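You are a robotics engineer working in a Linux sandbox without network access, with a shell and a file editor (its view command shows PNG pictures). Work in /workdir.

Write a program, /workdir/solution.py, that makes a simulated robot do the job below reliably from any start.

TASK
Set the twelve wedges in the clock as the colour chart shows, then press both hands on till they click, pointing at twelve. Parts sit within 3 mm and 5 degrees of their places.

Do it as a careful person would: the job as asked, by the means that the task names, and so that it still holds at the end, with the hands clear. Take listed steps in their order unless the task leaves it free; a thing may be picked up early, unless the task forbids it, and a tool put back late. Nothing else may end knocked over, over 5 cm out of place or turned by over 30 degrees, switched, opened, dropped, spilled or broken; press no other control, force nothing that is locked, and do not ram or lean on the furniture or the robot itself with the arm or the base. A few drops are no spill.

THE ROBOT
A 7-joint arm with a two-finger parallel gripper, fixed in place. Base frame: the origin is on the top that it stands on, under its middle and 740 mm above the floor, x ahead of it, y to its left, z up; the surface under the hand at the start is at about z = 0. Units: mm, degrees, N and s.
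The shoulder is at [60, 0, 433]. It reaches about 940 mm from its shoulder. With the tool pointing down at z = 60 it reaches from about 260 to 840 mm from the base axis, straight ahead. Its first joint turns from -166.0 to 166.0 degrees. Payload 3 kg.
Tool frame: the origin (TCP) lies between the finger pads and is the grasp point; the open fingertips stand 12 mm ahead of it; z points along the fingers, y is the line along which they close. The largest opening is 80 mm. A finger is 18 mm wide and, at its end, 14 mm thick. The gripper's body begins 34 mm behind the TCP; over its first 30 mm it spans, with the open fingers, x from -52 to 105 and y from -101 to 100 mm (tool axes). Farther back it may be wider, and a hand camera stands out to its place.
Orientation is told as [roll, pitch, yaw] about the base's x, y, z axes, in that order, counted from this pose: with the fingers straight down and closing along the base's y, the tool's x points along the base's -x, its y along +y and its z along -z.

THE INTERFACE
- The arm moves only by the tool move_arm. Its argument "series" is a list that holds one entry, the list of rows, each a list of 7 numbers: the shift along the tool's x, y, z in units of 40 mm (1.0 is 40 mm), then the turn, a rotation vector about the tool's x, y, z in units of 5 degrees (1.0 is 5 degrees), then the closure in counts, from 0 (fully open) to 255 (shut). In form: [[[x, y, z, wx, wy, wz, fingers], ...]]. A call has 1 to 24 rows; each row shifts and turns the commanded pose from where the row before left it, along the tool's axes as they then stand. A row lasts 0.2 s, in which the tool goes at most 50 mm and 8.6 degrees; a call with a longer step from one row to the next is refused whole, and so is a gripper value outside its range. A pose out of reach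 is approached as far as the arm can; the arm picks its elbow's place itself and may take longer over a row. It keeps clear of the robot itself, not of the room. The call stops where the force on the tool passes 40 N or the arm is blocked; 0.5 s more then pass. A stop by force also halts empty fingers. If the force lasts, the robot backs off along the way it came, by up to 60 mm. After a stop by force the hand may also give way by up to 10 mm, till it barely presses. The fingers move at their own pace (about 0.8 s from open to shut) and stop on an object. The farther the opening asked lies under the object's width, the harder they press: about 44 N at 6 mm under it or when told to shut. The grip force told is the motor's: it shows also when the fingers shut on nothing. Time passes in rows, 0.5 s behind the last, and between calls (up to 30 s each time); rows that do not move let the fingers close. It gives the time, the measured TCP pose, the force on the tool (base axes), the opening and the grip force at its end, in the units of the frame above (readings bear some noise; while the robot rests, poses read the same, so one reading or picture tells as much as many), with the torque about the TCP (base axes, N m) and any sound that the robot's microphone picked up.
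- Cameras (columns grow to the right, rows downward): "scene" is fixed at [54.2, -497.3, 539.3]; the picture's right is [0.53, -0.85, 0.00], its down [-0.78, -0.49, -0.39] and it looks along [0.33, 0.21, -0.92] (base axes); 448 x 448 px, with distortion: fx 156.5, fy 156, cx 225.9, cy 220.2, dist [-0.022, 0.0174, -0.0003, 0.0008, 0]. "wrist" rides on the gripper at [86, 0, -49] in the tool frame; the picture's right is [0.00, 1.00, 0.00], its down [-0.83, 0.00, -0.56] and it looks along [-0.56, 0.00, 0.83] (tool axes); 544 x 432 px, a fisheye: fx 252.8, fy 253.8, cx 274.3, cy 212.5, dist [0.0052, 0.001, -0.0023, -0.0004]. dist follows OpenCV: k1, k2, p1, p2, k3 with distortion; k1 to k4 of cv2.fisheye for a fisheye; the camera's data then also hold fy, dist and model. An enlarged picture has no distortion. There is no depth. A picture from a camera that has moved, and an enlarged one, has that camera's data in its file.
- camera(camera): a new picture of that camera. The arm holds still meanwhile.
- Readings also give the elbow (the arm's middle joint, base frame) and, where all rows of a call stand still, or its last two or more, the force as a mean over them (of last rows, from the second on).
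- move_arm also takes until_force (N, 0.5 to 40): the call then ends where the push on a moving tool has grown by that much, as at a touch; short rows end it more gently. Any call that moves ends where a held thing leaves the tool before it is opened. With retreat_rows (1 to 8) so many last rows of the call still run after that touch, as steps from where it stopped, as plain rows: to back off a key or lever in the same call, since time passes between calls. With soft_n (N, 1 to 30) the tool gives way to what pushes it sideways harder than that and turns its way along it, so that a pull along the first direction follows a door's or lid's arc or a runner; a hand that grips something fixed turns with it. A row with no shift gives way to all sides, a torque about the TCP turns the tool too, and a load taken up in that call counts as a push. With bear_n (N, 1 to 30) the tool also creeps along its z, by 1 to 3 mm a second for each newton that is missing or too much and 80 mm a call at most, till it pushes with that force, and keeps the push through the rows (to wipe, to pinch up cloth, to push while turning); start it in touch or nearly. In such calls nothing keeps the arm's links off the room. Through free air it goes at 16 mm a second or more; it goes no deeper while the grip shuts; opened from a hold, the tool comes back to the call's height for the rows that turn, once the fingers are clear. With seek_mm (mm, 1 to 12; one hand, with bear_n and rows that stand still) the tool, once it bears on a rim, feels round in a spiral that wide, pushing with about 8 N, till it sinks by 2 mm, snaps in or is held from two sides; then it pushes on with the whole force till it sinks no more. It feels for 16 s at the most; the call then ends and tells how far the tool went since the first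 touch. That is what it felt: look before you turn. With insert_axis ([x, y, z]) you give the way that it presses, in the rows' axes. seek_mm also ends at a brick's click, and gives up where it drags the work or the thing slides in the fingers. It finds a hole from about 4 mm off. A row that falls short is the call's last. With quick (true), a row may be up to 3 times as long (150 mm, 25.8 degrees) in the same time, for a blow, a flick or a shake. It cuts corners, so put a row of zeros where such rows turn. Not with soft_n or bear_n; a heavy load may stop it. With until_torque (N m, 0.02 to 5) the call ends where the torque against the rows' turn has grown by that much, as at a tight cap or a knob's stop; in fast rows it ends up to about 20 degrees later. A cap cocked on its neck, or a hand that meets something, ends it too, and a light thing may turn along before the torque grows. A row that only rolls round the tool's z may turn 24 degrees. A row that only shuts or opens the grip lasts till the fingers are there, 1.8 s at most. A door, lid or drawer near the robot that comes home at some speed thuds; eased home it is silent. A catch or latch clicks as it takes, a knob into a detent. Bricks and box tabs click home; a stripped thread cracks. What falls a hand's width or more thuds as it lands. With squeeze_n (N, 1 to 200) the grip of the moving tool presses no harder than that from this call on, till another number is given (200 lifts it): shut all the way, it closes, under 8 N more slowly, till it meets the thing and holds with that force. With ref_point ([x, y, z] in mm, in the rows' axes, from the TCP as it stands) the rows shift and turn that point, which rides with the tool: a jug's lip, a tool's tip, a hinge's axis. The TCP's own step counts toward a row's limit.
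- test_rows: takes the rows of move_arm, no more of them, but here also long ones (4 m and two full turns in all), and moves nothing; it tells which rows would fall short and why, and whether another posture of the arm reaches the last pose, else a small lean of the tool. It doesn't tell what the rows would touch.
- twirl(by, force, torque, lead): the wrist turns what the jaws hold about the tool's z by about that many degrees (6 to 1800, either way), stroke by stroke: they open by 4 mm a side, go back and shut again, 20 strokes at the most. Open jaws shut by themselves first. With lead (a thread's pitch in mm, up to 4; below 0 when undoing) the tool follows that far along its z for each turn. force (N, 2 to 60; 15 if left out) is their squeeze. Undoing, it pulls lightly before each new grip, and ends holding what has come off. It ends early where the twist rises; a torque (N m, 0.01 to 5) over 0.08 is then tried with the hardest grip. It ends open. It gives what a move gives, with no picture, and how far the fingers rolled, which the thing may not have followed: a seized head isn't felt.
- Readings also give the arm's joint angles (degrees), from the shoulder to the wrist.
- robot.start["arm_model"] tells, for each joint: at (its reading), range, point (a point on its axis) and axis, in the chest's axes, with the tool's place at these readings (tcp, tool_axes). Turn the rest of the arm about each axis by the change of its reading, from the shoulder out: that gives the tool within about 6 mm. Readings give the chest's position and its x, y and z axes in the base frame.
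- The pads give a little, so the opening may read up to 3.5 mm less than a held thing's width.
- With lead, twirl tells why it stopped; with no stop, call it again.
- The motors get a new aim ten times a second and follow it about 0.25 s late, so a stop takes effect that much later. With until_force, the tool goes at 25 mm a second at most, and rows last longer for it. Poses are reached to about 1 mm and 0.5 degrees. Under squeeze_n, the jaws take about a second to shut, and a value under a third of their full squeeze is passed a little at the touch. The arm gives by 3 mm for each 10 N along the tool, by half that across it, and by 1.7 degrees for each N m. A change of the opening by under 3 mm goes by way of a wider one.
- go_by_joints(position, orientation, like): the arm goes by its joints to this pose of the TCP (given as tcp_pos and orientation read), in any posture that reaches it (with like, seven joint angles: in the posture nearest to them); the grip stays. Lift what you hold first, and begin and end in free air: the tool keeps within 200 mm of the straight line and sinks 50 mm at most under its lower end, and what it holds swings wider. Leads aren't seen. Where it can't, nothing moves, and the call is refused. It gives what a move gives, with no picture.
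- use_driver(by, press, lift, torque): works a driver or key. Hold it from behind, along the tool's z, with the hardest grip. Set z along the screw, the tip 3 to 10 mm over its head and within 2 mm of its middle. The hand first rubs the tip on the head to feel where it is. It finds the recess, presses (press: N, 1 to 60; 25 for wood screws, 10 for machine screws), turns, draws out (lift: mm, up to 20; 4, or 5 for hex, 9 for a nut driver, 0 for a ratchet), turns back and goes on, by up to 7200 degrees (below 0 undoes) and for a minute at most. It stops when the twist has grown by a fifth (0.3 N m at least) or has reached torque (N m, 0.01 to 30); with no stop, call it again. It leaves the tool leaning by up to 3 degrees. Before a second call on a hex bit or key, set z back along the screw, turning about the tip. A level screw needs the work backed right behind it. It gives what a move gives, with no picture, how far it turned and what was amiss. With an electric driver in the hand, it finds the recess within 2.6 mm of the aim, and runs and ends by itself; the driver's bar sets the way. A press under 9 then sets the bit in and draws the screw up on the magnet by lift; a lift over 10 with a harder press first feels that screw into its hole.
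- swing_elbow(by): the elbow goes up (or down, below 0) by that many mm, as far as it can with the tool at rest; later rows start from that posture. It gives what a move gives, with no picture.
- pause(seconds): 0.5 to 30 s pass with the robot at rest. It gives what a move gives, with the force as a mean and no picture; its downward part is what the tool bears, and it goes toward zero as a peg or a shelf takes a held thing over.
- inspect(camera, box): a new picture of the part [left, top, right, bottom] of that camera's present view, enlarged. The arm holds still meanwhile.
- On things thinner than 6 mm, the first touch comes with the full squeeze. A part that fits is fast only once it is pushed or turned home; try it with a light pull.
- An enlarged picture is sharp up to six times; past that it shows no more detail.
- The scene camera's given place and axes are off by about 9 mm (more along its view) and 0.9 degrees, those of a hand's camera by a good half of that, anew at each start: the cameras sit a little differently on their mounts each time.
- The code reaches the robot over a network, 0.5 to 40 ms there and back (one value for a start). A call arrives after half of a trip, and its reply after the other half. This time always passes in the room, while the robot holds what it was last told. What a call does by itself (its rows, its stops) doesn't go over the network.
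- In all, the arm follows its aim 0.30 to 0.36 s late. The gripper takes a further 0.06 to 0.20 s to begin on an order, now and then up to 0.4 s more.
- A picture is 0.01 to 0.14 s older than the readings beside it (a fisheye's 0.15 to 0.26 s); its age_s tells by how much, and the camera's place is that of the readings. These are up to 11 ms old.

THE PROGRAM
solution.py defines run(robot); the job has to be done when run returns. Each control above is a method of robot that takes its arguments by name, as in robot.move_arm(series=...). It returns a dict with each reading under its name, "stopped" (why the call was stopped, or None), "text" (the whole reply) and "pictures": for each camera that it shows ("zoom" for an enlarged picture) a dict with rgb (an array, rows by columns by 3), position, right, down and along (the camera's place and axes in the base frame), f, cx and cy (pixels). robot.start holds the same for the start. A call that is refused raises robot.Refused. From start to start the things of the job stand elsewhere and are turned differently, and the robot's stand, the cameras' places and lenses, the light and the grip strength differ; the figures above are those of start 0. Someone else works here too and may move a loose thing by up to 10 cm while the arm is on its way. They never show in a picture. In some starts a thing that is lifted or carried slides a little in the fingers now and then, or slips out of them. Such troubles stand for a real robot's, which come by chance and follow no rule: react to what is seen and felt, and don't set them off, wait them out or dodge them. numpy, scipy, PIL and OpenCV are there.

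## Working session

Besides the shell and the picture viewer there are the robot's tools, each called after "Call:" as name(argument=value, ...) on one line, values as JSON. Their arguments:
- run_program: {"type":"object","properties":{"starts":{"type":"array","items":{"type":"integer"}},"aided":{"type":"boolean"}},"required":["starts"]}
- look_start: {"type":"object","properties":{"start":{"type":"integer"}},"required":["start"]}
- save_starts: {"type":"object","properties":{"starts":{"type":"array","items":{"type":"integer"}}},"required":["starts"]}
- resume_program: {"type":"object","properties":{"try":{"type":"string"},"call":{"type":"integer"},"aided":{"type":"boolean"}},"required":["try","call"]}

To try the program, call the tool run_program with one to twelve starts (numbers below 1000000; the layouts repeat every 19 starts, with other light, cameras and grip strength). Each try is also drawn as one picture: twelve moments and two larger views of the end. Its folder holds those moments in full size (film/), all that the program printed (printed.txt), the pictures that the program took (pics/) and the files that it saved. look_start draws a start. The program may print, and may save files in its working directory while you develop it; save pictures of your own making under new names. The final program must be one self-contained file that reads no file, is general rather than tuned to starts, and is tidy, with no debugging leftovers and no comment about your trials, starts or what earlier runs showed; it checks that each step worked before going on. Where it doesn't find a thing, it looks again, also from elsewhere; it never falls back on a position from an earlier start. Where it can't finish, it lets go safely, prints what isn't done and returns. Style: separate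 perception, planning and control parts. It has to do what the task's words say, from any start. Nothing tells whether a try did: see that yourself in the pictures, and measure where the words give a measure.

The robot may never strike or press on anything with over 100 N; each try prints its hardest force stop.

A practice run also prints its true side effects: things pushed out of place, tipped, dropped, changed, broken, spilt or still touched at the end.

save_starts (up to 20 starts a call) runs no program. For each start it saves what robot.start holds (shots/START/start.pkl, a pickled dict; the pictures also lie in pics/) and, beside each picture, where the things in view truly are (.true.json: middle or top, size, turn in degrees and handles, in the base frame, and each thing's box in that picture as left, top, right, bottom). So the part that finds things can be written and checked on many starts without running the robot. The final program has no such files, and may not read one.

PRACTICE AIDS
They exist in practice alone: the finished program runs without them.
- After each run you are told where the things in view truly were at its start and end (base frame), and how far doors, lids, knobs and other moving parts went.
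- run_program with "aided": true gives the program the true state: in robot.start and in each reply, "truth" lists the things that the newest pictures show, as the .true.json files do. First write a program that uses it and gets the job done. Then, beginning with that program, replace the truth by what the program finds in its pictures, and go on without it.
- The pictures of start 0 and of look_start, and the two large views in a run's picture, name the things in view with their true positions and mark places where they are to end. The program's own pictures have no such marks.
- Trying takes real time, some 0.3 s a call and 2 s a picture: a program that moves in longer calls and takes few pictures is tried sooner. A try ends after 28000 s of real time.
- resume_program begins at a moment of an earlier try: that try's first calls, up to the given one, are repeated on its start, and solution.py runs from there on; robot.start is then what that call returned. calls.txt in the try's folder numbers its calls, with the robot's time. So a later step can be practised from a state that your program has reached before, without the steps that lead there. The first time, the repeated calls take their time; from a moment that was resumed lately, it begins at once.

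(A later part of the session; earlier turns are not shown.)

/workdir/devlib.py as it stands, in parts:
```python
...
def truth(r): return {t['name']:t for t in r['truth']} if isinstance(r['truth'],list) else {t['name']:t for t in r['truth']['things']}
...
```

```bash
cd /workdir; cat > src/10_geometry.py <<'E'
"""Sets the twelve wedges of the clock as the colour chart shows and presses both hands on.

The file has four parts: geometry (frames, solids, the shapes of the things), perception
(pictures to poses and colours), planning (postures, clearances, grips, paths) and control
(the arm's moves and the job itself). Lengths are in mm, angles in degrees, poses are 4 x 4.
"""
import itertools
from dataclasses import dataclass, field

import cv2
import numpy as np
from scipy import ndimage
from scipy.optimize import linear_sum_assignment
from scipy.spatial import ConvexHull
from scipy.spatial.transform import Rotation

# ======================================================================================
# Geometry
# ======================================================================================

X, Y, Z = np.eye(3)


def unit(vectors):
    return vectors / (np.linalg.norm(vectors, axis=-1, keepdims=True) + 1e-12)


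def dot(a, b):
    return np.einsum("...i,...i->...", a, b)


def turn(axis, degrees):
    """Rotation matrix about a unit axis."""
    return cv2.Rodrigues(np.radians(degrees) * np.asarray(axis, float))[0]


def rotation_vector(matrix):
    return Rotation.from_matrix(matrix).as_rotvec(degrees=True)


def angle_between(a, b):
    return float(np.degrees(np.arccos(np.clip(dot(unit(a), unit(b)), -1, 1))))


def frame(rotation=np.eye(3), origin=(0, 0, 0)):
    pose = np.eye(4)
    pose[:3, :3], pose[:3, 3] = rotation, origin
    return pose


def level_frame(x, y, z, yaw):
    return frame(turn(Z, yaw), (x, y, z))


def inverse(pose):
    return frame(pose[:3, :3].T, -pose[:3, :3].T @ pose[:3, 3])


def apply(pose, points):
    return np.asarray(points) @ pose[:3, :3].T + pose[:3, 3]


def shifted(pose, offset):
    return frame(pose[:3, :3], pose[:3, 3] + offset)


def nudge(twist):
    """The small pose made of a shift (mm) and a rotation vector (radians)."""
    return frame(cv2.Rodrigues(np.array(twist[3:], float))[0], twist[:3])


def twist_of(pose):
    return np.r_[pose[:3, 3], np.radians(rotation_vector(pose[:3, :3]))]


def blend(a, b, share):
    """The pose that lies the given share of the way from a to b."""
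    return a @ nudge(share * twist_of(inverse(a) @ b))


def yaw_of(pose):
    return float(np.degrees(np.arctan2(pose[1, 0], pose[0, 0])))


def circle(radius, count=24):
    angles = np.arange(count) * 2 * np.pi / count
    return radius * np.c_[np.cos(angles), np.sin(angles)]


def at_height(points, z):
    points = np.asarray(points, float)
    return np.concatenate([points, np.full(points.shape[:-1] + (1,), z)], axis=-1)


class Solid:
    """A convex body."""

    def __init__(self, corners, planes=None):
        self.corners = np.asarray(corners, float)
        if planes is None:
            planes = np.unique(ConvexHull(self.corners).equations.round(5), axis=0)
        self.planes = planes

    @classmethod
    def box(cls, xs, ys, zs):
        return cls(list(itertools.product(xs, ys, zs)))

    @classmethod
    def prism(cls, polygon, bottom, top):
        return cls(np.r_[at_height(polygon, bottom), at_height(polygon, top)])

    def placed(self, pose):
        normals = self.planes[:, :3] @ pose[:3, :3].T
        planes = np.c_[normals, self.planes[:, 3] - normals @ pose[:3, 3]]
        return Solid(apply(pose, self.corners), planes)

    def grown(self, by):
        return Solid(self.corners, self.planes - [0, 0, 0, by])

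    def distance(self, points):
        """A lower bound of each point's distance; below zero inside."""
        return (self.planes[:, :3] @ points.T + self.planes[:, 3:]).max(axis=0)

    def hides(self, eye, points):
        """For each point, whether the body lies between it and the eye."""
        height = self.planes[:, :3] @ eye + self.planes[:, 3]
        rate = self.planes[:, :3] @ (points - eye).T
        rate[np.abs(rate) < 1e-9] = 1e-9
        crossing = -height[:, None] / rate
        enter = np.where(rate < 0, crossing, 0).max(axis=0)
        leave = np.where(rate > 0, crossing, 1).min(axis=0)
        return np.maximum(enter, 0) < np.minimum(leave, 1)

    def skin(self, spacing):
        """Points spread over the surface."""
        points = []
        for triangle in self.corners[ConvexHull(self.corners).simplices]:
            longest = np.linalg.norm(triangle - np.roll(triangle, 1, axis=0), axis=1).max()
            n = int(np.ceil(longest / spacing))
            shares = [(i, j, n - i - j) for i in range(n + 1) for j in range(n + 1 - i)]
            points.append(np.array(shares) @ triangle / n)
        points = np.concatenate([self.corners] + points)
        on_edge = (np.abs(points @ self.planes[:, :3].T + self.planes[:, 3]) < 0.01).sum(axis=1)
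        points = points[np.argsort(-on_edge, kind="stable")]
        return points[np.unique(np.round(points / spacing), axis=0, return_index=True)[1]]


class Outline:
    """Points along the edges of a thing, by which it is matched with pictures.

    Each point has its edge's direction, the normals of the two faces that meet there, the
    edge's rounding, a weight for where it bounds the thing in the picture (rim), one for where
    it runs across it (crease), and whether the picture is darker on its outer side (shade).
    """

    def __init__(self, table):
        self.table = np.asarray(table, float).reshape(-1, 16)
        self.points, self.along, self.first, self.second = np.split(self.table[:, :12], 4, axis=1)
        self.rounding, self.rim, self.crease, self.shade = self.table[:, 12:].T

    def __add__(self, other):
        return Outline(np.r_[self.table, other.table])

    def placed(self, pose, weight=1.0):
        axes = [v @ pose[:3, :3].T for v in (self.along, self.first, self.second)]
        rest = self.table[:, 12:] * [1, weight, weight, 1]
        return Outline(np.hstack([apply(pose, self.points), *axes, rest]))

    @classmethod
    def line(cls, a, b, first, second, spacing, rounding=0.0, rim=1.0, crease=1.0, shade=0.0):
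        count = max(1, round(np.linalg.norm(b - a) / spacing) - 1)
        return cls([[*(a + share * (b - a)), *unit(b - a), *first, *second, rounding, rim, crease, shade]
                    for share in np.arange(1, count + 1) / (count + 1)])

    @classmethod
    def loop(cls, polygon, z, face, spacing, **style):
        """The edges of a level face that looks up (face 1) or down (-1); corners go anticlockwise."""
        corners = at_height(polygon, z)
        return sum((cls.line(a, b, face * Z, unit(np.cross(b - a, Z)), spacing, **style)
                    for a, b in zip(corners, np.roll(corners, -1, axis=0))), cls([]))

    @classmethod
    def prism(cls, polygon, bottom, top, spacing, smooth=False, **style):
        edges = cls.loop(polygon, top, 1, spacing, **style) + cls.loop(polygon, bottom, -1, spacing, **style)
        sides = unit(np.cross(at_height(np.roll(polygon, -1, axis=0) - polygon, 0), Z))
        style = dict(style, crease=0.0) if smooth else style
        for corner, before, after in zip(polygon, np.roll(sides, 1, axis=0), sides):
            edges += cls.line(np.r_[corner, bottom], np.r_[corner, top], before, after, spacing, **style)
        return edges


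def trapezoid(near, far, near_half, far_half):
    return np.array([[near, -near_half], [far, -far_half], [far, far_half], [near, near_half]])


@dataclass(eq=False)
class Shape:
    """A kind of part: its solids, its outline, and the rotations that leave it unchanged."""
    name: str
    solids: list
    outline: Outline
    middle: np.ndarray
    symmetries: tuple = (np.eye(4),)

    def __post_init__(self):
        self.corners = np.concatenate([solid.corners for solid in self.solids])


# A wedge's origin is its middle, with x from the narrow end to the wide one.
WEDGE_LENGTH, WEDGE_HEIGHT, WEDGE_NARROW, WEDGE_WIDE = 43.7, 22.0, 19.4, 35.6
WEDGE_FACE = trapezoid(-WEDGE_LENGTH / 2, WEDGE_LENGTH / 2, WEDGE_NARROW / 2, WEDGE_WIDE / 2)
WEDGE = Shape("wedge", [Solid.prism(WEDGE_FACE, -11, 11)],
              Outline.prism(trapezoid(-20.85, 20.85, 8.87, 16.6), -10, 10, 3.0, rounding=1.0, crease=0.3),
              np.zeros(3), (np.eye(4), frame(turn(X, 180))))

# A clock hand's origin is the middle of its hub's underside, with x along the blade.
HUB_RADIUS, HUB_HEIGHT = 9.0, 12.0


def clock_hand(name, shoulder, half_width, tip, top_ring):
    blade = np.array([[8.3, -3.5], [shoulder, -half_width], [tip, 0], [shoulder, half_width], [8.3, 3.5]])
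    outline = (Outline.prism(circle(HUB_RADIUS), 0, HUB_HEIGHT, 2.0, smooth=True, crease=0.2)
               + Outline.loop(circle(top_ring, 16), HUB_HEIGHT, 1, 3.0, rim=0.2, crease=0.2)
               + Outline.prism(blade, 0, 1.6, 2.0, crease=0.0))
    solids = [Solid.prism(circle(HUB_RADIUS, 12), 0, HUB_HEIGHT), Solid.prism(blade, 0, 1.6)]
    return Shape(name, solids, outline, HUB_HEIGHT / 2 * Z)


HOUR_HAND = clock_hand("hour hand", 25.1, 6.25, 35.6, 4.2)
MINUTE_HAND = clock_hand("minute hand", 34.1, 4.0, 48.6, 7.0)

# The dial's origin is on the table under its post, with x towards twelve.
HOURS = range(1, 13)
DIAL_RADIUS, DIAL_FACE, POCKET_FLOOR, POCKET_RADIUS, NUMERAL_RADIUS = 128.0, 26.0, 20.0, 92.95, 56.0
NUT_TOP, SLEEVE_TOP, PIN_TOP = 29.0, 41.0, 50.0
DIAL_BODY = Solid.prism(circle(DIAL_RADIUS + 1), 0, DIAL_FACE)
DIAL_POST = Solid.prism(circle(4.2, 8), DIAL_FACE, PIN_TOP)
DIAL_RIM = Outline.loop(circle(DIAL_RADIUS, 90), DIAL_FACE, 1, 9.0, rim=0.3, crease=0.0)
POCKET_RIM = Outline.loop(trapezoid(70.66, 115.2, 10.3, 18.23)[::-1], DIAL_FACE, 1, 4.0, shade=1.0)
POST_OUTLINE = (Outline.prism(circle(4.0, 16), NUT_TOP, SLEEVE_TOP, 2.0, smooth=True, crease=0.3)
                + Outline.prism(circle(2.0, 12), SLEEVE_TOP, PIN_TOP, 2.0, smooth=True, crease=0.0))


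def hour_frame(hour):
    return level_frame(0, 0, 0, -30 * hour)


def pocket_seat(hour):
    """Where the wedge of that hour belongs, in the dial's frame."""
    return hour_frame(hour) @ frame(origin=(POCKET_RADIUS, 0, POCKET_FLOOR + WEDGE_HEIGHT / 2))

E
cat > src/20_perception.py <<'E'

# ======================================================================================
# Perception
# ======================================================================================

TABLE_COLOUR = np.array([0.82, 1.0, 0.86])
WOOD_COLOUR = np.array([1.47, 1.23, 0.87])


class Camera:
    """What is learnt about the wrist camera: its true place on the mount and its colour cast."""

    def __init__(self):
        self.mount = np.eye(4)
        self.balance = np.ones(3)


class View:
    """One picture, with the solids that are known to stand in its way."""

    def __init__(self, picture, camera, screens=()):
        axes = np.c_[picture["right"], picture["down"], picture["along"]]
        self.told = frame(Rotation.from_matrix(axes).as_matrix(), picture["position"])
        self.camera, self.screens = camera, list(screens)
        self.rgb = np.asarray(picture["rgb"], np.float32)
        self.focal = np.array([picture["f"], picture.get("fy", picture["f"])])
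        self.centre = np.array([picture["cx"], picture["cy"]])
        self.fisheye = np.asarray(picture["dist"], float) if picture.get("model") == "fisheye" else None

    @property
    def pose(self):
        return self.told @ self.camera.mount

    @property
    def eye(self):
        return self.pose[:3, 3]

    def project(self, points):
        local = apply(inverse(self.pose), points)
        if self.fisheye is None:
            return local[..., :2] / np.maximum(local[..., 2:], 1e-3) * self.focal + self.centre
        aside = np.linalg.norm(local[..., :2], axis=-1, keepdims=True) + 1e-9
        angle = np.arctan2(aside, local[..., 2:])
        bent = angle * np.polyval(np.r_[self.fisheye[::-1], 1], np.minimum(angle, 1.3) ** 2)
        return local[..., :2] * bent / aside * self.focal + self.centre

    def rays(self, pixels):
        plane = (np.asarray(pixels, float) - self.centre) / self.focal
        if self.fisheye is not None:
            bent = np.linalg.norm(plane, axis=-1, keepdims=True) + 1e-9
            angle = bent / np.polyval(np.r_[self.fisheye[::-1], 1], bent ** 2)
            plane = plane * np.tan(np.minimum(angle, 1.5)) / bent
        return unit(at_height(plane, 1.0)) @ self.pose[:3, :3].T

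    def meet_level(self, pixels, z):
        rays = self.rays(pixels)
        return self.eye + rays * (z - self.eye[2]) / np.minimum(rays[..., 2:], -0.05)

    def shows(self, points, border=3, screens=()):
        """For each point, whether it lies in the picture and behind no known solid."""
        pixels = self.project(points)
        seen = ((pixels > border) & (pixels < np.array(self.rgb.shape[1::-1]) - 1 - border)).all(axis=1)
        if self.fisheye is not None:
            seen &= np.linalg.norm((pixels - self.centre) / self.focal, axis=1) < 1.04
        eye = self.eye
        for solid in [*self.screens, *screens]:
            if seen.any():
                seen[seen] = ~solid.hides(eye, points[seen])
        return seen

    def sample(self, image, points):
        """The image's values where the points appear."""
        pixels = self.project(points).astype(np.float32)
        rows = pixels.reshape(len(pixels), -1, 2)
        values = [cv2.remap(image, rows[i:i + 30000], None, cv2.INTER_LINEAR, borderMode=cv2.BORDER_REPLICATE)
                  for i in range(0, len(rows), 30000)]
        return np.concatenate(values).reshape(pixels.shape[:-1] + image.shape[2:])


# ---- Matching outlines with pictures -------------------------------------------------

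@dataclass
class Trace:
    """An outline as found in one picture: the picture's edge lies `gap` from each point along `normal`."""
    points: np.ndarray
    normal: np.ndarray
    gap: np.ndarray
    weight: np.ndarray
    contrast: np.ndarray
    pixel: np.ndarray

    def slopes(self, pose):
        """How the gaps close as the outline shifts and turns in the axes of that pose."""
        normal = self.normal @ pose[:3, :3]
        return np.c_[normal, np.cross(apply(inverse(pose), self.points), normal)]

    @property
    def noise(self):
        return 0.1 + 0.6 * self.pixel

    @property
    def agreement(self):
        return self.contrast / (1 + (self.gap / (0.3 + self.pixel)) ** 4)


def trace_outline(view, outline, reach, screens=()):
    """Searches the picture for the edge that lies within `reach` of each visible point of the outline."""
    rays = unit(outline.points - view.eye)
    facing = -np.c_[dot(outline.first, rays), dot(outline.second, rays)]
    is_rim = (facing > 0).sum(axis=1) == 1
    normal = np.cross(outline.along, rays)
    length = np.linalg.norm(normal, axis=1)
    outward = unit(outline.first + outline.second)
    normal = unit(normal) * np.sign(dot(normal, np.where(outline.shade[:, None] > 0, outline.second, outward)))[:, None]
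    is_crease = (facing > 0.15).all(axis=1) | ((outline.shade > 0) & ~is_rim)
    weight = np.minimum(2 * length, 1) * (is_rim * outline.rim + is_crease * outline.crease)
    points = outline.points + outline.rounding[:, None] * np.where(is_rim[:, None], normal, outward)
    keep = weight > 0.05
    keep[keep] = view.shows(points[keep], screens=screens)
    points, normal, weight = points[keep], normal[keep], weight[keep]
    if not keep.any():
        return Trace(points, normal, weight, weight, weight, weight)

    pixel = np.linalg.norm(points - view.eye, axis=1) / view.focal[0]
    step = np.maximum(np.maximum(0.5 * pixel, 0.08), reach / 12)
    offsets = step[:, None] * np.arange(-17, 18)
    across = points[:, None] + offsets[..., None] * normal[:, None]
    aside = outline.along[keep][:, None] * np.maximum(pixel, 0.4)[:, None, None]
    profile = view.sample(view.rgb, np.stack([across - aside, across, across + aside], axis=1)).mean(axis=1)
    slope = 5 * ndimage.gaussian_filter1d(profile, 2.0, axis=1, order=1, mode="nearest")
    strength = np.where(outline.shade[keep, None] > 0, -slope.sum(axis=2) / 3 ** 0.5, np.linalg.norm(slope, axis=2))
    is_peak = (strength >= np.roll(strength, 1, axis=1)) & (strength > np.roll(strength, -1, axis=1))
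    nearness = np.exp(-0.5 * (offsets / np.maximum(reach, 2 * pixel)[:, None]) ** 2)
    merit = is_peak * np.sqrt(np.maximum(strength, 0)) * nearness
    row, best = np.arange(len(points)), merit[:, 3:-3].argmax(axis=1) + 3
    before, peak, after = (strength[row, best + i] for i in (-1, 0, 1))
    fine = np.clip(0.5 * (before - after) / np.minimum(before - 2 * peak + after, -1e-6), -0.5, 0.5)
    contrast = (merit[row, best] > 0) * peak ** 2 / (peak ** 2 + 12.0 ** 2)
    return Trace(points, normal, offsets[row, best] + fine * step, weight, contrast, pixel)


def solve_robustly(slopes, traces, reach, stiffness, strain):
    """The step that closes the traces' gaps, outliers aside, against springs that are strained already."""
    gap, noise = (np.concatenate([getattr(t, name) for t in traces]) for name in ("gap", "noise"))
    weight = np.concatenate([t.weight * t.contrast for t in traces]) / noise ** 2
    scale = np.maximum(reach / 3, 0.7 * noise)
    step = np.zeros(len(stiffness))
    for width in (3, 2, 1, 1):
        w = weight / (1 + ((gap - slopes @ step) / (width * scale)) ** 2) ** 2
        step = np.linalg.solve(slopes.T * w @ slopes + np.diag(stiffness), slopes.T @ (w * gap) - stiffness * strain)
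    return step


def springs(shifts, turns):
    """Stiffnesses for a pose that is known to so many mm and degrees along its own axes."""
    return np.r_[np.broadcast_to(shifts, 3), np.radians(np.broadcast_to(turns, 3))] ** -2.0


@dataclass
class Fit:
    """A pose, the share of the outline that the pictures confirm, and how many points were in view."""
    pose: np.ndarray
    score: float
    count: float


def fit_outline(views, outline, pose, reaches, stiffness=springs(10, 20), own=(), screens=()):
    """Moves an outline onto the edges in the pictures; `own` are solids that move with it and hide parts of it."""
    start = pose

    def traces_at(reach):
        placed = outline.placed(pose)
        hiding = [*screens, *(solid.placed(pose).grown(-0.6) for solid in own)]
        return [trace_outline(view, placed, reach, hiding) for view in views]

    for reach in reaches:
        traces = traces_at(reach)
        slopes = np.concatenate([t.slopes(pose) for t in traces])
        pose = pose @ nudge(solve_robustly(slopes, traces, reach, stiffness, twist_of(inverse(start) @ pose)))
    traces = traces_at(0.5)
    count = sum(t.weight.sum() for t in traces)
    return Fit(pose, sum((t.weight * t.agreement).sum() for t in traces) / max(count, 1e-6), count)


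def fit_part(views, shape, pose, reaches, stiffness=springs(10, 20), screens=()):
    own = shape.solids if len(shape.solids) > 1 else ()
    return fit_outline(views, shape.outline, pose, reaches, stiffness, own, screens)


# ---- The dial ------------------------------------------------------------------------

def dial_outline(empty=HOURS, filled=(), post=False):
    outline = DIAL_RIM + POST_OUTLINE if post else DIAL_RIM
    for hour in empty:
        outline += POCKET_RIM.placed(hour_frame(hour))
    for hour in filled:
        outline += WEDGE.outline.placed(pocket_seat(hour), weight=0.1)
    return outline


def calibrate_on_dial(views, camera, dial):
    """Finds the camera's true place on its mount, together with the dial, from views taken all round it."""
    outline = dial_outline()
    stiffness = np.r_[springs((30, 30, 0.01), (0.001, 0.001, 10)), springs(10, 1.5)]
    for reach in (6, 5, 4, 3, 2, 1.5, 1, 1, 0.7, 0.7):
        traces = [trace_outline(view, outline.placed(dial), reach) for view in views]
        slopes = np.concatenate([np.c_[t.slopes(dial), -t.slopes(view.pose)] for t, view in zip(traces, views)])
        step = solve_robustly(slopes, traces, reach, stiffness, np.r_[np.zeros(6), twist_of(camera.mount)])
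        dial, camera.mount = dial @ nudge(step[:6]), camera.mount @ nudge(step[6:])
    return fit_outline(views, outline, dial, ())

E
cat > build.sh <<'E'
#!/bin/bash
cd /workdir; cat src/[1-8]*.py > sol.py
if [ "$1" = dev ]; then cat sol.py src/dev_tail.py > solution.py; elif [ "$1" = final ]; then cp sol.py solution.py; fi
E
chmod +x build.sh; ./build.sh
cat > t_common.py <<'E'
import pickle,time,numpy as np,cv2
from sol import *
import sol
np.set_printoptions(linewidth=200,suppress=True,precision=2)
STARTS=(1,3,4,8,9,11,14,17)
def ori2R(o): return Rotation.from_euler('xyz',o,degrees=True).as_matrix()@np.diag([-1.,1,-1])
def load(s,run='012'):
    L=pickle.load(open(f'runs/{run}_start{s}/log.pkl','rb'))
    try: T=pickle.load(open(f'runs/{run}_start{s}/truth.pkl','rb'))
    except OSError: T=None
    cam=Camera(); V={}; tool=None
    for tag,r in L:
        if 'tcp_pos' in r: tool=frame(ori2R(r['orientation']),r['tcp_pos']); gap=r['finger_gap']
        for k,p in r.get('pictures',{}).items():
            if k=='scene': continue
            scr=sol.robot_screens(tool,gap) if tool is not None and hasattr(sol,'robot_screens') else ()
            v=View(p,cam,scr); v.tool=tool; V.setdefault(tag,[]).append(v)
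    return V,T,cam
def true_dial(T):
    d=T['clock dial']; a=d['yaw']+90; return level_frame(*d['centre'][:2],0,a)@frame(origin=(-10,0,0))
def draw(view,outline,pose,im=None,reach=1,screens=(),k=1):
    if im is None: im=cv2.resize(view.rgb[...,::-1].astype(np.uint8),None,fx=k,fy=k,interpolation=cv2.INTER_CUBIC)
    t=trace_outline(view,outline.placed(pose),reach,screens)
    for p,a in zip(view.project(t.points),t.agreement):
        cv2.circle(im,tuple(np.round(((p+.5)*k-.5)*16).astype(int)),12,(0,255,0) if a>.5 else (255,0,255),-1,cv2.LINE_AA,4)
    return im
def grid(ims,n,out):
    H=max(i.shape[0] for i in ims);W=max(i.shape[1] for i in ims)
    ims=[cv2.copyMakeBorder(i,0,H-i.shape[0],0,W-i.shape[1],0) for i in ims]
    while len(ims)%n: ims.append(ims[0]*0)
    cv2.imwrite(out,np.vstack([np.hstack(ims[i:i+n]) for i in range(0,len(ims),n)]))
E
cat > t_dial.py <<'E'
from t_common import *
M={}
for s in STARTS:
    V,T,cam=load(s); t=time.time()
    f=calibrate_on_dial(V['dial'],cam,true_dial(T)@nudge([3,-3,0,0,0,.02]))
    tw=twist_of(cam.mount); e=twist_of(inverse(true_dial(T))@f.pose)
    tr=[trace_outline(v,dial_outline().placed(f.pose),.7) for v in V['dial']]
    rim=[trace_outline(v,DIAL_RIM.placed(f.pose),1.5) for v in V['dial']]
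    print(s,tw[:3],np.degrees(tw[3:]),'err',e[:3],round(np.degrees(e[5]),2),'score %.2f'%f.score,'res',[round(float(np.median(abs(t.gap))),3) for t in tr],'bias',[round(float(np.median(t.gap)),2) for t in tr],'rim',[round(float(np.median(t.gap)),2) for t in rim],round(time.time()-t,1))
    M[s]=(cam.mount,f.pose)
pickle.dump(M,open('v/mounts.pkl','wb'))
E
python3 t_dial.py
```

```text
1 [ 0.5   3.09 -1.25] [ 0.01 -0.19 -0.48] err [-0.23  0.33 -0.  ] -0.02 score 0.96 res [0.07, 0.057, 0.06] bias [-0.07, -0.02, -0.04] rim [-1.11, -1.07, -1.18] 0.4
3 [2.18 2.31 2.24] [0.57 0.26 0.03] err [-0.13  0.11 -0.  ] 0.27 score 0.96 res [0.051, 0.054, 0.057] bias [-0.03, 0.0, -0.02] rim [-1.15, -1.14, -1.16] 0.3
4 [ 1.72 -2.54  1.01] [ 0.3   0.3  -0.24] err [ 0.33  0.44 -0.  ] 0.57 score 0.96 res [0.095, 0.066, 0.085] bias [-0.09, -0.06, -0.08] rim [-1.29, -1.14, -1.15] 0.3
8 [ 0.9   0.29 -1.56] [0.26 0.17 0.66] err [-0.23 -0.06 -0.  ] -0.31 score 0.96 res [0.048, 0.06, 0.059] bias [-0.03, 0.01, -0.04] rim [-1.16, -1.0, -1.08] 0.3
9 [-1.93 -1.48 -0.99] [0.34 0.02 0.62] err [ 0.28 -0.12 -0.  ] -0.26 score 0.96 res [0.073, 0.063, 0.074] bias [-0.05, -0.01, -0.05] rim [-1.07, -1.05, -1.0] 0.3
11 [-2.32 -3.21 -0.26] [ 0.34  0.46 -1.27] err [ 0.3  -0.05 -0.  ] 1.7 score 0.96 res [0.041, 0.058, 0.051] bias [-0.02, -0.01, -0.03] rim [-0.96, -0.93, -1.07] 0.3
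14 [ 4.02 -1.95  4.54] [-0.55 -0.53 -0.27] err [0.73 0.49 0.  ] 0.04 score 0.96 res [0.051, 0.049, 0.048] bias [-0.04, -0.01, -0.04] rim [-1.13, -1.04, -0.99] 0.3
17 [ 6.33 -6.64  3.64] [0.6  0.11 0.09] err [0.23 0.34 0.  ] 0.09 score 0.96 res [0.047, 0.058, 0.05] bias [-0.03, -0.02, -0.04] rim [-1.12, -1.09, -1.12] 0.3
```

```bash
cd /workdir; cat >> src/10_geometry.py <<'E'

# The chart is a tent card. Its origin is on the table under the ridge; its printed side faces -y.
CHART_WIDTH, CHART_DEPTH, CHART_HEIGHT = 420.0, 193.0, 265.0
CHART_BODY = Solid([[x, y, z] for x in (-CHART_WIDTH / 2, CHART_WIDTH / 2)
                    for y, z in ((-CHART_DEPTH / 2, 0), (CHART_DEPTH / 2, 0), (0, CHART_HEIGHT))])
CHART_SLOPE = unit(np.array([0, CHART_DEPTH / 2, CHART_HEIGHT]))
CHART_FACE = frame(np.c_[X, CHART_SLOPE, np.cross(X, CHART_SLOPE)], (0, -CHART_DEPTH / 4, CHART_HEIGHT / 2))

BOARD_HEIGHT, CLUTTER_HEIGHT = 8.0, 65.0

# The robot's own stand, in the base frame, and its hand, in the tool frame.
PLATE = Solid.box((-230, 145), (-129, 215), (65, 100))
STAND = [PLATE, Solid.prism(circle(111), 0, 65), Solid.prism(circle(74) + (60, 0), 100, 520),
         Solid.prism(circle(30, 8) + (-185, 178), 100, 1200)]
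DOWN = np.diag([-1.0, 1.0, -1.0])
LENS, LENS_AXIS = np.array([86.0, 0.0, -49.0]), unit(np.array([-0.56, 0.0, 0.83]))
WIDEST_GAP, FINGERTIP = 80.0, 12.0
PALM = Solid([[sx * x, sy * y, z] for sx in (-1, 1) for sy in (-1, 1)
              for x, y, z in ((18, 60, -34), (13, 101, -34), (31, 60, -75), (22, 102, -75), (31, 60, -100), (22, 102, -100))])
GRIPPER_BODY = [PALM, Solid.box((-52, 0), (-15, 15), (-90, -45)), Solid.box((0, 106), (-15, 15), (-85, -43)),
                Solid.prism(circle(45, 12), -215, -100), Solid.box((-30, 30), (-92, 102), (-135, -100)),
                Solid.box((-30, 30), (-70, 0), (-170, -135))]


def finger_solids(gap):
    solids = []
    for side in (-1, 1):
        def ring(half_width, thickness, z):
            return [[x, side * (gap / 2 + y), z] for x in (-half_width, half_width) for y in (0, thickness)]
        solids += [Solid(ring(9, 14, FINGERTIP) + ring(9, 14, -6)),
                   Solid(ring(9, 14, -6) + ring(14, 21, -15) + ring(14, 26, -34))]
    return solids
E
python3 - <<'E'
import re
s=open('/workdir/src/20_perception.py').read()
s=s.replace('''# ---- Matching outlines''','''def robot_screens(tool, gap):
    """The parts of the robot that can hide things from the wrist camera."""
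    hand = [PALM.grown(2), *(finger.grown(1) for finger in finger_solids(gap))]
    return [solid.placed(tool) for solid in hand] + [solid.grown(4) for solid in STAND]


# ---- Matching outlines''')
open('/workdir/src/20_perception.py','w').write(s)
s=open('/workdir/src/10_geometry.py').read()
s=s.replace("Outline.loop(circle(DIAL_RADIUS, 90)","Outline.loop(circle(DIAL_RADIUS - 1.1, 90)")
open('/workdir/src/10_geometry.py','w').write(s)
E
./build.sh; sed -i "s/f=calibrate_on_dial(V\['dial'\]/f=calibrate_on_dial(V['dial']+V['survey']+V['parts']/" t_dial.py; python3 t_dial.py
cat > t_scr.py <<'E'
from t_common import *
M=pickle.load(open('v/mounts.pkl','rb'))
V,T,cam=load(1); cam.mount=M[1][0]
ims=[]
def scr(v):
    H,W=v.rgb.shape[:2]; px=np.stack(np.meshgrid(np.arange(W),np.arange(H)),-1).reshape(-1,2)
    P=v.eye+v.rays(px)*1500; m=v.shows(P,0).reshape(H,W); im=v.rgb[...,::-1].astype(np.uint8).copy()
    im[cv2.morphologyEx(m.astype(np.uint8),cv2.MORPH_GRADIENT,np.ones((2,2)))>0]=(255,0,255); return im
ims=[scr(V['survey'][0]),scr(V['chart'][0])]
V,T,cam=load(0,'008'); cam.mount=nudge([1.161,-0.689,-9.873,*np.radians([0.002,-0.046,0.5])])
print({k:len(v) for k,v in V.items()})
ims+=[scr(V[k][0]) for k in ('pre','hover','hhover')]
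# chart face
V,T,cam=load(1); cam.mount=M[1][0]; c=T['colour chart']; print(c)
F=level_frame(*c['centre'][:2],0,c['yaw'])@CHART_FACE
g=np.stack(np.meshgrid(np.arange(-272,272),np.arange(272,-272,-1)),-1)
v=V['chart'][0]; ims.append(v.sample(v.rgb,apply(F,at_height(g,0)))[...,::-1].astype(np.uint8))
grid(ims,3,'v/b.png')
E
python3 t_scr.py
```

```text
1 [-1.06  2.   -1.21] [-0.16  0.07 -0.03] err [-0.21  0.38 -0.07] -0.4 score 0.96 res [0.103, 0.232, 0.098] bias [-0.05, 0.0, -0.02] rim [-0.06, -0.04, -0.07] 1.1
3 [1.8  1.56 2.3 ] [0.44 0.33 0.13] err [-0.13  0.14 -0.02] 0.19 score 0.98 res [0.054, 0.106, 0.058] bias [-0.03, 0.02, -0.01] rim [-0.14, -0.09, -0.17] 0.5
4 [ 0.58 -4.    1.24] [0.07 0.49 0.08] err [ 0.37  0.49 -0.06] 0.29 score 0.98 res [0.135, 0.199, 0.1] bias [-0.09, -0.05, -0.07] rim [-0.36, -0.13, -0.09] 0.7
8 [-0.73 -1.01 -1.35] [0.05 0.44 0.37] err [-0.18 -0.13 -0.09] 0.04 score 0.98 res [0.1, 0.258, 0.066] bias [-0.02, 0.02, -0.01] rim [-0.19, -0.07, -0.05] 0.7
9 [-3.55 -3.21 -0.68] [0.06 0.29 0.21] err [ 0.32 -0.26 -0.09] 0.21 score 0.98 res [0.112, 0.273, 0.066] bias [-0.03, 0.02, -0.02] rim [-0.2, -0.02, -0.0] 0.7
11 [-2.31 -4.66 -0.17] [ 0.1   0.46 -0.04] err [ 0.28  0.11 -0.04] 0.47 score 0.98 res [0.059, 0.182, 0.068] bias [0.0, 0.05, -0.02] rim [0.16, 0.0, -0.01] 0.7
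14 [ 2.66 -2.61  4.71] [-0.66 -0.3  -0.31] err [ 0.72  0.49 -0.07] 0.12 score 0.97 res [0.082, 0.154, 0.069] bias [-0.05, 0.01, -0.03] rim [-0.17, -0.03, -0.06] 0.6
17 [ 5.69 -6.95  3.61] [0.55 0.21 0.01] err [ 0.24  0.33 -0.02] 0.18 score 0.98 res [0.043, 0.083, 0.06] bias [-0.02, 0.0, -0.04] rim [-0.1, -0.01, -0.11] 0.8
{'pre': 1, 'held': 1, 'lifted': 1, 'hover': 1, 'in': 1, 'after': 1, 'hpre': 1, 'hheld': 1, 'hlifted': 1, 'hhover': 1, 'hin': 1, 'hafter': 1}
{'name': 'colour chart', 'centre': [580.0, 582.0, 133.0], 'size': [420.0, 193.0, 265.0], 'yaw': -94.0, 'tilt': 0, 'foot_top_z': [0.0, 265.0]}
```

View /workdir/v/b.png

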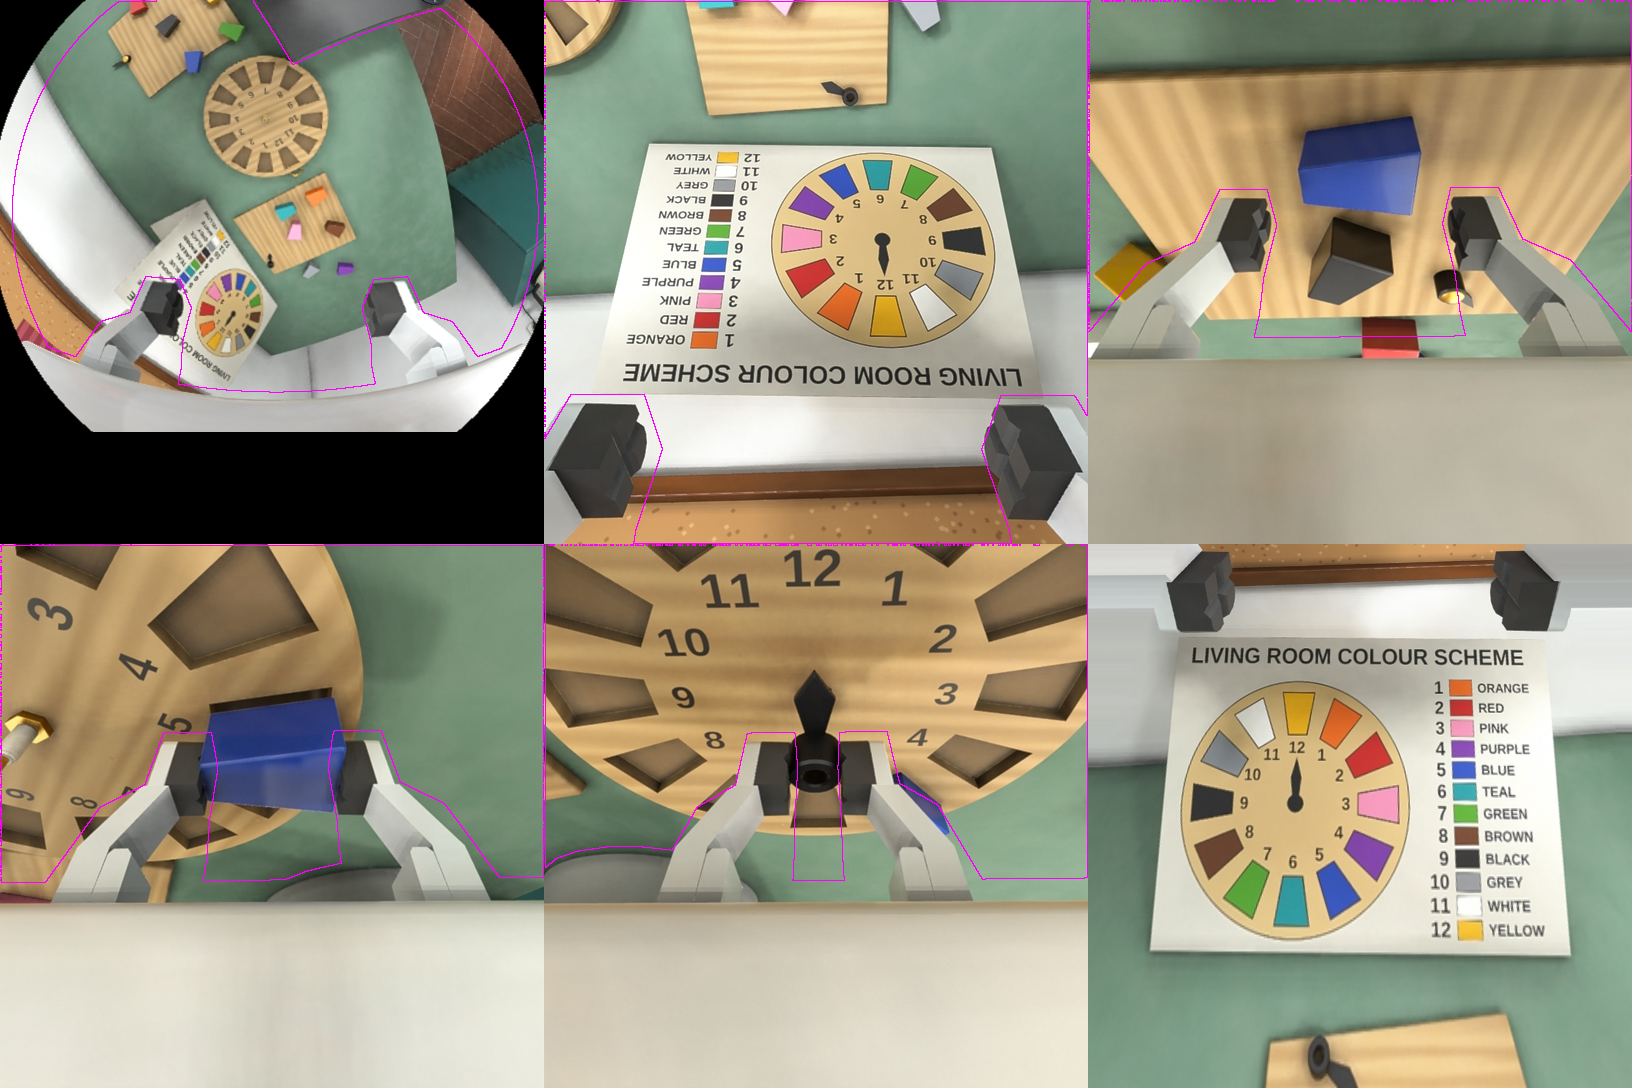

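```bash
cd /workdir; cat > t_cal.py <<'E'
from t_common import *
M=pickle.load(open('v/mounts.pkl','rb'))
def calib(views,cam,dial):
    outline=dial_outline(); ex=np.zeros(7)
    stiff=np.r_[springs((30,30,3),(.001,.001,10)),springs(10,1.5),np.array([1,1,1,1,.01,.01,.3])**-2.]
    for reach in (3,2,1.5,1,1,.7,.7,.7,.7):
        tr=[trace_outline(v,outline.placed(dial),reach) for v in views]; S=[]
        for t,v in zip(tr,views):
            sl=t.slopes(v.pose); loc=apply(inverse(v.pose),t.points); E=np.zeros((len(sl),7)); k=0 if v.fisheye is None else 2
            E[:,k:k+2]=sl[:,:2]*t.pixel[:,None]; E[:,4+k//2]=(sl[:,:2]*loc[:,:2]).sum(1)
            S.append(np.c_[t.slopes(dial),-sl,E])
        st=solve_robustly(np.concatenate(S),tr,reach,stiff,np.r_[np.zeros(6),twist_of(cam.mount),ex])
        dial=dial@nudge(st[:6]); cam.mount=cam.mount@nudge(st[6:12]); ex+=st[12:]
        for v in views:
            k=0 if v.fisheye is None else 2; v.centre=v.centre+st[12+k:14+k]; v.focal=v.focal*(1+st[16+k//2])
    return dial,ex,tr
for s in STARTS:
    V,T,cam=load(s); cam.mount=M[s][0]
    vs=V['dial']+V['survey']+V['parts']
    d,ex,tr=calib(vs,cam,M[s][1]); tw=twist_of(cam.mount)
    print(s,tw[:3],np.degrees(tw[3:]),'z %.2f'%d[2,3],'ex',ex[:4],ex[4:6]*1000,[(len(t.gap),round(float(np.median(abs(t.gap/t.pixel))),2)) for t in tr if len(t.gap)>30])
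E
python3 t_cal.py
```

```text
1 [ 0.49  3.43 -5.56] [ 0.1   0.03 -0.18] z -0.56 ex [ 2.04 -0.17  0.15 -0.82] [13.45  7.33] [(474, 0.11), (474, 0.08), (474, 0.13), (473, 0.14), (454, 0.11), (433, 0.15), (126, 0.17), (75, 0.22), (166, 0.19), (172, 0.26), (69, 0.54), (63, 0.45)]
3 [2.16 2.06 1.91] [ 0.46  0.33 -0.06] z -0.65 ex [ 0.53  0.75 -0.35 -0.04] [2.77 2.06] [(474, 0.08), (474, 0.06), (474, 0.06), (465, 0.1), (446, 0.12), (430, 0.1), (188, 0.11), (56, 0.05)]
4 [ 1.76 -2.53  0.07] [ 0.22  0.33 -0.01] z -0.15 ex [ 0.36  0.77 -0.43 -0.03] [2.95 3.12] [(474, 0.14), (474, 0.08), (474, 0.12), (474, 0.12), (474, 0.14), (446, 0.12), (396, 0.12), (192, 0.12), (128, 0.13), (33, 0.19)]
8 [ 0.78  0.59 -2.61] [0.24 0.33 0.31] z -0.65 ex [ 1.38  0.78  0.03 -0.22] [4.51 2.77] [(474, 0.08), (474, 0.07), (474, 0.13), (149, 0.12), (438, 0.1), (474, 0.1), (474, 0.1), (115, 0.1), (72, 0.21), (188, 0.11), (125, 0.18), (110, 0.21), (116, 0.26)]
9 [-1.85 -2.02  1.15] [0.17 0.09 0.17] z -0.55 ex [ 0.71  0.93 -0.26 -0.14] [-4.88 -3.18] [(474, 0.1), (474, 0.09), (474, 0.09), (314, 0.12), (452, 0.1), (474, 0.11), (474, 0.12), (115, 0.06), (65, 0.15), (225, 0.09), (149, 0.11)]
11 [-1.63 -3.17 -1.55] [ 0.39  0.23 -0.03] z -0.41 ex [-1.13 -0.35 -0.84 -0.69] [4.87 2.82] [(474, 0.1), (474, 0.08), (474, 0.09), (448, 0.12), (452, 0.12), (445, 0.1), (440, 0.16), (143, 0.08), (136, 0.12)]
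14 [ 3.74 -1.93  4.56] [-0.46 -0.46 -0.39] z -0.72 ex [ 0.26 -0.61 -0.45 -0.53] [1.68 1.37] [(474, 0.1), (474, 0.05), (474, 0.09), (474, 0.09), (474, 0.1), (308, 0.1), (200, 0.11), (147, 0.34), (91, 0.29), (73, 0.38)]
17 [ 6.59 -6.76  2.48] [ 0.73 -0.08  0.  ] z -1.08 ex [-1.33 -1.19 -1.15 -0.65] [6.63 2.01] [(474, 0.13), (474, 0.09), (474, 0.09), (447, 0.14), (445, 0.13), (441, 0.12), (439, 0.15), (48, 0.2), (32, 0.36)]
```

```bash
cd /workdir; python3 - <<'E'
s=open('/workdir/src/20_perception.py').read()
s=s.replace('''    """What is learnt about the wrist camera: its true place on the mount and its colour cast."""

    def __init__(self):
        self.mount = np.eye(4)
''','''    """What is learnt about the wrist camera: its true place on the mount, its lens and its colour cast."""

    def __init__(self):
        self.mount = np.eye(4)
        self.lens = np.zeros(3)  # errors of the principal point and of the focal length, in focal lengths
''')
s=s.replace('''        self.focal = np.array([picture["f"], picture.get("fy", picture["f"])])
        self.centre = np.array([picture["cx"], picture["cy"]])
        self.fisheye = np.asarray(picture["dist"], float) if picture.get("model") == "fisheye" else None
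''','''        self.fisheye = np.asarray(picture["dist"], float) if picture.get("model") == "fisheye" else None
        self.told_focal = np.array([picture["f"], picture.get("fy", picture["f"])])
        self.told_centre = np.array([picture["cx"], picture["cy"]]) - (0 if self.fisheye is None else 0.5)

    @property
    def focal(self):
        return self.told_focal * (1 + self.camera.lens[2])

    @property
    def centre(self):
        return self.told_centre + self.told_focal * self.camera.lens[:2]
''')
a=s.index('def calibrate_on_dial')
s=s[:a]+'''def calibrate_on_dial(views, camera, dial):
    """Finds the camera's true mount and lens, together with the dial, from views taken all round it."""
    outline = dial_outline()
    stiffness = np.r_[springs((30, 30, 0.3), (0.001, 0.001, 10)), springs(8, 1), np.array([0.003, 0.003, 0.01]) ** -2]
    for reach in (6, 5, 4, 3, 2, 1.5, 1, 1, 0.7, 0.7):
        traces = [trace_outline(view, outline.placed(dial), reach) for view in views]
        slopes = []
        for trace, view in zip(traces, views):
            by_mount, local = trace.slopes(view.pose), apply(inverse(view.pose), trace.points)
            by_lens = np.c_[by_mount[:, :2] * local[:, 2:], dot(by_mount[:, :2], local[:, :2])]
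            slopes.append(np.c_[trace.slopes(dial), -by_mount, by_lens])
        strain = np.r_[0, 0, dial[2, 3], 0, 0, 0, twist_of(camera.mount), camera.lens]
        step = solve_robustly(np.concatenate(slopes), traces, reach, stiffness, strain)
        dial, camera.mount = dial @ nudge(step[:6]), camera.mount @ nudge(step[6:12])
        camera.lens = camera.lens + step[12:]
    return fit_outline(views, outline, dial, ())

'''
open('/workdir/src/20_perception.py','w').write(s)
s=open('/workdir/src/10_geometry.py').read()
s=s.replace("= 128.0, 26.0, 20.0,","= 128.0, 25.5, 20.0,")
open('/workdir/src/10_geometry.py','w').write(s)
E
./build.sh
cat > t_dial.py <<'E'
from t_common import *
M={}
for s in STARTS+(0,):
  for extra in (0,1):
    V,T,cam=load(s,'012' if s else '007'); t=time.time()
    d0=true_dial(T) if s else level_frame(299.7,-212.6,0,-6.4)
    vs=[v for v in V['dial']+V.get('parts',[]) if v.fisheye is None]+(V.get('survey',[]) if extra else [])
    f=calibrate_on_dial(vs,cam,d0@nudge([3,-3,0,0,0,.02]))
    tw=twist_of(cam.mount); e=twist_of(inverse(d0)@f.pose)
    tr=[trace_outline(v,dial_outline().placed(f.pose),.7) for v in vs]
    print(s,tw[:3],np.degrees(tw[3:]),cam.lens*1000,'err',e[:3],round(np.degrees(e[5]),2),'score %.2f'%f.score,'res',[round(float(np.median(abs(t.gap/t.pixel))),2) for t in tr if len(t.gap)>60])
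    M[s]=(cam.mount,f.pose,cam.lens)
pickle.dump(M,open('v/mounts.pkl','wb'))
V,T,cam=load(1); cam.mount,_,cam.lens=M[1]; c=T['colour chart']; C=inverse(level_frame(*c['centre'][:2],0,c['yaw'])); v=V['chart'][0]
for px,x in (((106,144),210),((447,148),-210),((497,394),-210),((49,393),210)):
    e=apply(C,v.eye); r=C[:3,:3]@v.rays(px); print(px,e+r*(x-e[0])/r[0], e+r*((0 if px[1]<200 else 265)-e[2])/r[2])
E
python3 t_dial.py; cat >> t_common.py <<'E'
def loadc(s,run='012'):
    V,T,cam=load(s,run); cam.mount,dial,cam.lens=pickle.load(open('v/mounts.pkl','rb'))[s]; return V,T,cam,dial
E
```

```text
1 [ 0.6   3.08 -0.92] [ 0.01 -0.15 -0.18] [ 1.06  0.29 -0.3 ] err [-0.27  0.36  0.07] -0.32 score 0.99 res [0.1, 0.08, 0.08, 0.11, 0.31, 0.12, 0.47, 0.8]
1 [-0.12  3.   -1.35] [ 0.26  0.06 -0.16] [ 2.57 -4.46  1.01] err [-0.27  0.34  0.  ] -0.32 score 0.98 res [0.13, 0.13, 0.12, 0.48, 0.24, 0.21, 0.44, 0.49, 0.17, 0.14, 0.14, 0.11]
3 [2.16 2.09 2.56] [ 0.45  0.27 -0.05] [0.1  1.66 0.48] err [-0.13  0.09 -0.02] 0.36 score 0.99 res [0.07, 0.07, 0.07]
3 [2.06 2.01 2.67] [ 0.34  0.1  -0.09] [-3.35  3.54  0.18] err [-0.14  0.08 -0.05] 0.39 score 0.99 res [0.08, 0.08, 0.09, 0.1, 0.12, 0.1, 0.11]
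4 [ 1.59 -2.54  0.7 ] [ 0.21  0.27 -0.  ] [-0.9   1.74  1.22] err [0.31 0.48 0.3 ] 0.34 score 0.99 res [0.13, 0.08, 0.12, 0.11, 0.12]
4 [ 1.53 -2.63  0.46] [ 0.01  0.05 -0.04] [-5.06  5.    1.63] err [0.28 0.47 0.32] 0.36 score 0.99 res [0.15, 0.1, 0.15, 0.28, 0.19, 0.12, 0.13, 0.12, 0.15]
8 [ 0.99  0.38 -0.55] [0.19 0.27 0.33] [ 2.1   1.76 -1.46] err [-0.22 -0.15 -0.15] 0.02 score 0.99 res [0.07, 0.09, 0.1, 0.07, 0.26, 0.09, 0.11, 0.1, 0.26]
8 [ 0.48  0.43 -2.11] [0.51 0.48 0.32] [ 4.45 -3.97  2.46] err [-0.19 -0.15  0.17] 0.04 score 0.98 res [0.13, 0.09, 0.18, 0.16, 0.14, 0.22, 0.11, 0.09, 0.57, 0.18, 0.19, 0.13, 0.11]
9 [-2.32 -1.78 -0.17] [0.17 0.14 0.17] [ 0.83  2.33 -1.6 ] err [ 0.27 -0.2   0.15] 0.2 score 0.99 res [0.09, 0.12, 0.1, 0.05, 0.18, 0.1, 0.13]
9 [-2.17 -2.39  0.32] [-0.12 -0.07  0.18] [-2.37  6.06 -1.81] err [ 0.22 -0.2  -0.46] 0.17 score 0.98 res [0.13, 0.14, 0.13, 0.19, 0.23, 0.22, 0.19, 0.13, 0.11, 0.11, 0.13]
11 [-2.18 -3.37 -0.31] [ 0.34  0.25 -0.02] [-3.36 -0.23  1.13] err [0.29 0.16 0.15] 0.45 score 0.99 res [0.06, 0.06, 0.08, 0.06, 0.1]
11 [-1.06 -3.17 -0.09] [ 0.51 -0.12 -0.07] [-6.88 -2.83  0.66] err [0.27 0.13 0.1 ] 0.47 score 0.98 res [0.17, 0.13, 0.14, 0.17, 0.17, 0.13, 0.1, 0.09, 0.16]
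14 [ 3.88 -1.97  5.89] [-0.44 -0.5  -0.39] [ 0.17 -1.85 -2.2 ] err [ 0.7   0.47 -0.2 ] 0.16 score 0.99 res [0.09, 0.07, 0.08, 0.12, 0.26, 0.23, 0.44]
14 [ 3.62 -1.73  5.36] [-0.45 -0.57 -0.41] [-1.85 -0.94 -1.36] err [0.7  0.47 0.02] 0.19 score 0.98 res [0.09, 0.08, 0.09, 0.14, 0.34, 0.15, 0.47, 0.11, 0.1, 0.14]
17 [ 6.25 -6.98  4.14] [ 0.66  0.1  -0.  ] [-0.28 -1.76  0.14] err [ 0.24  0.32 -0.03] 0.19 score 0.99 res [0.07, 0.07, 0.07]
17 [ 6.53 -5.86  4.46] [ 0.93 -0.15  0.05] [-4.05 -3.61 -2.33] err [0.22 0.37 0.48] 0.13 score 0.99 res [0.15, 0.12, 0.1, 0.12, 0.12, 0.12, 0.12]
0 [ 1.15 -0.7  -9.84] [-0.   -0.1   0.54] [-1.08 -0.01 -0.15] err [0.03 0.02 0.15] -0.07 score 0.99 res [0.31, 0.12, 0.07, 0.24, 0.11, 0.13, 0.07, 0.1, 0.18, 0.13]
0 [ 1.15 -0.7  -9.84] [-0.   -0.1   0.54] [-1.08 -0.01 -0.15] err [0.03 0.02 0.15] -0.07 score 0.99 res [0.31, 0.12, 0.07, 0.24, 0.11, 0.13, 0.07, 0.1, 0.18, 0.13]
(106, 144) [210.   -95.34   1.96] [210.77 -94.71   0.  ]
(447, 148) [-210.    -94.42    6.44] [-212.56  -92.31    0.  ]
(497, 394) [-210.     56.85  258.57] [-205.1    49.27  265.  ]
(49, 393) [210.    55.28 263.04] [208.48  52.94 265.  ]
```

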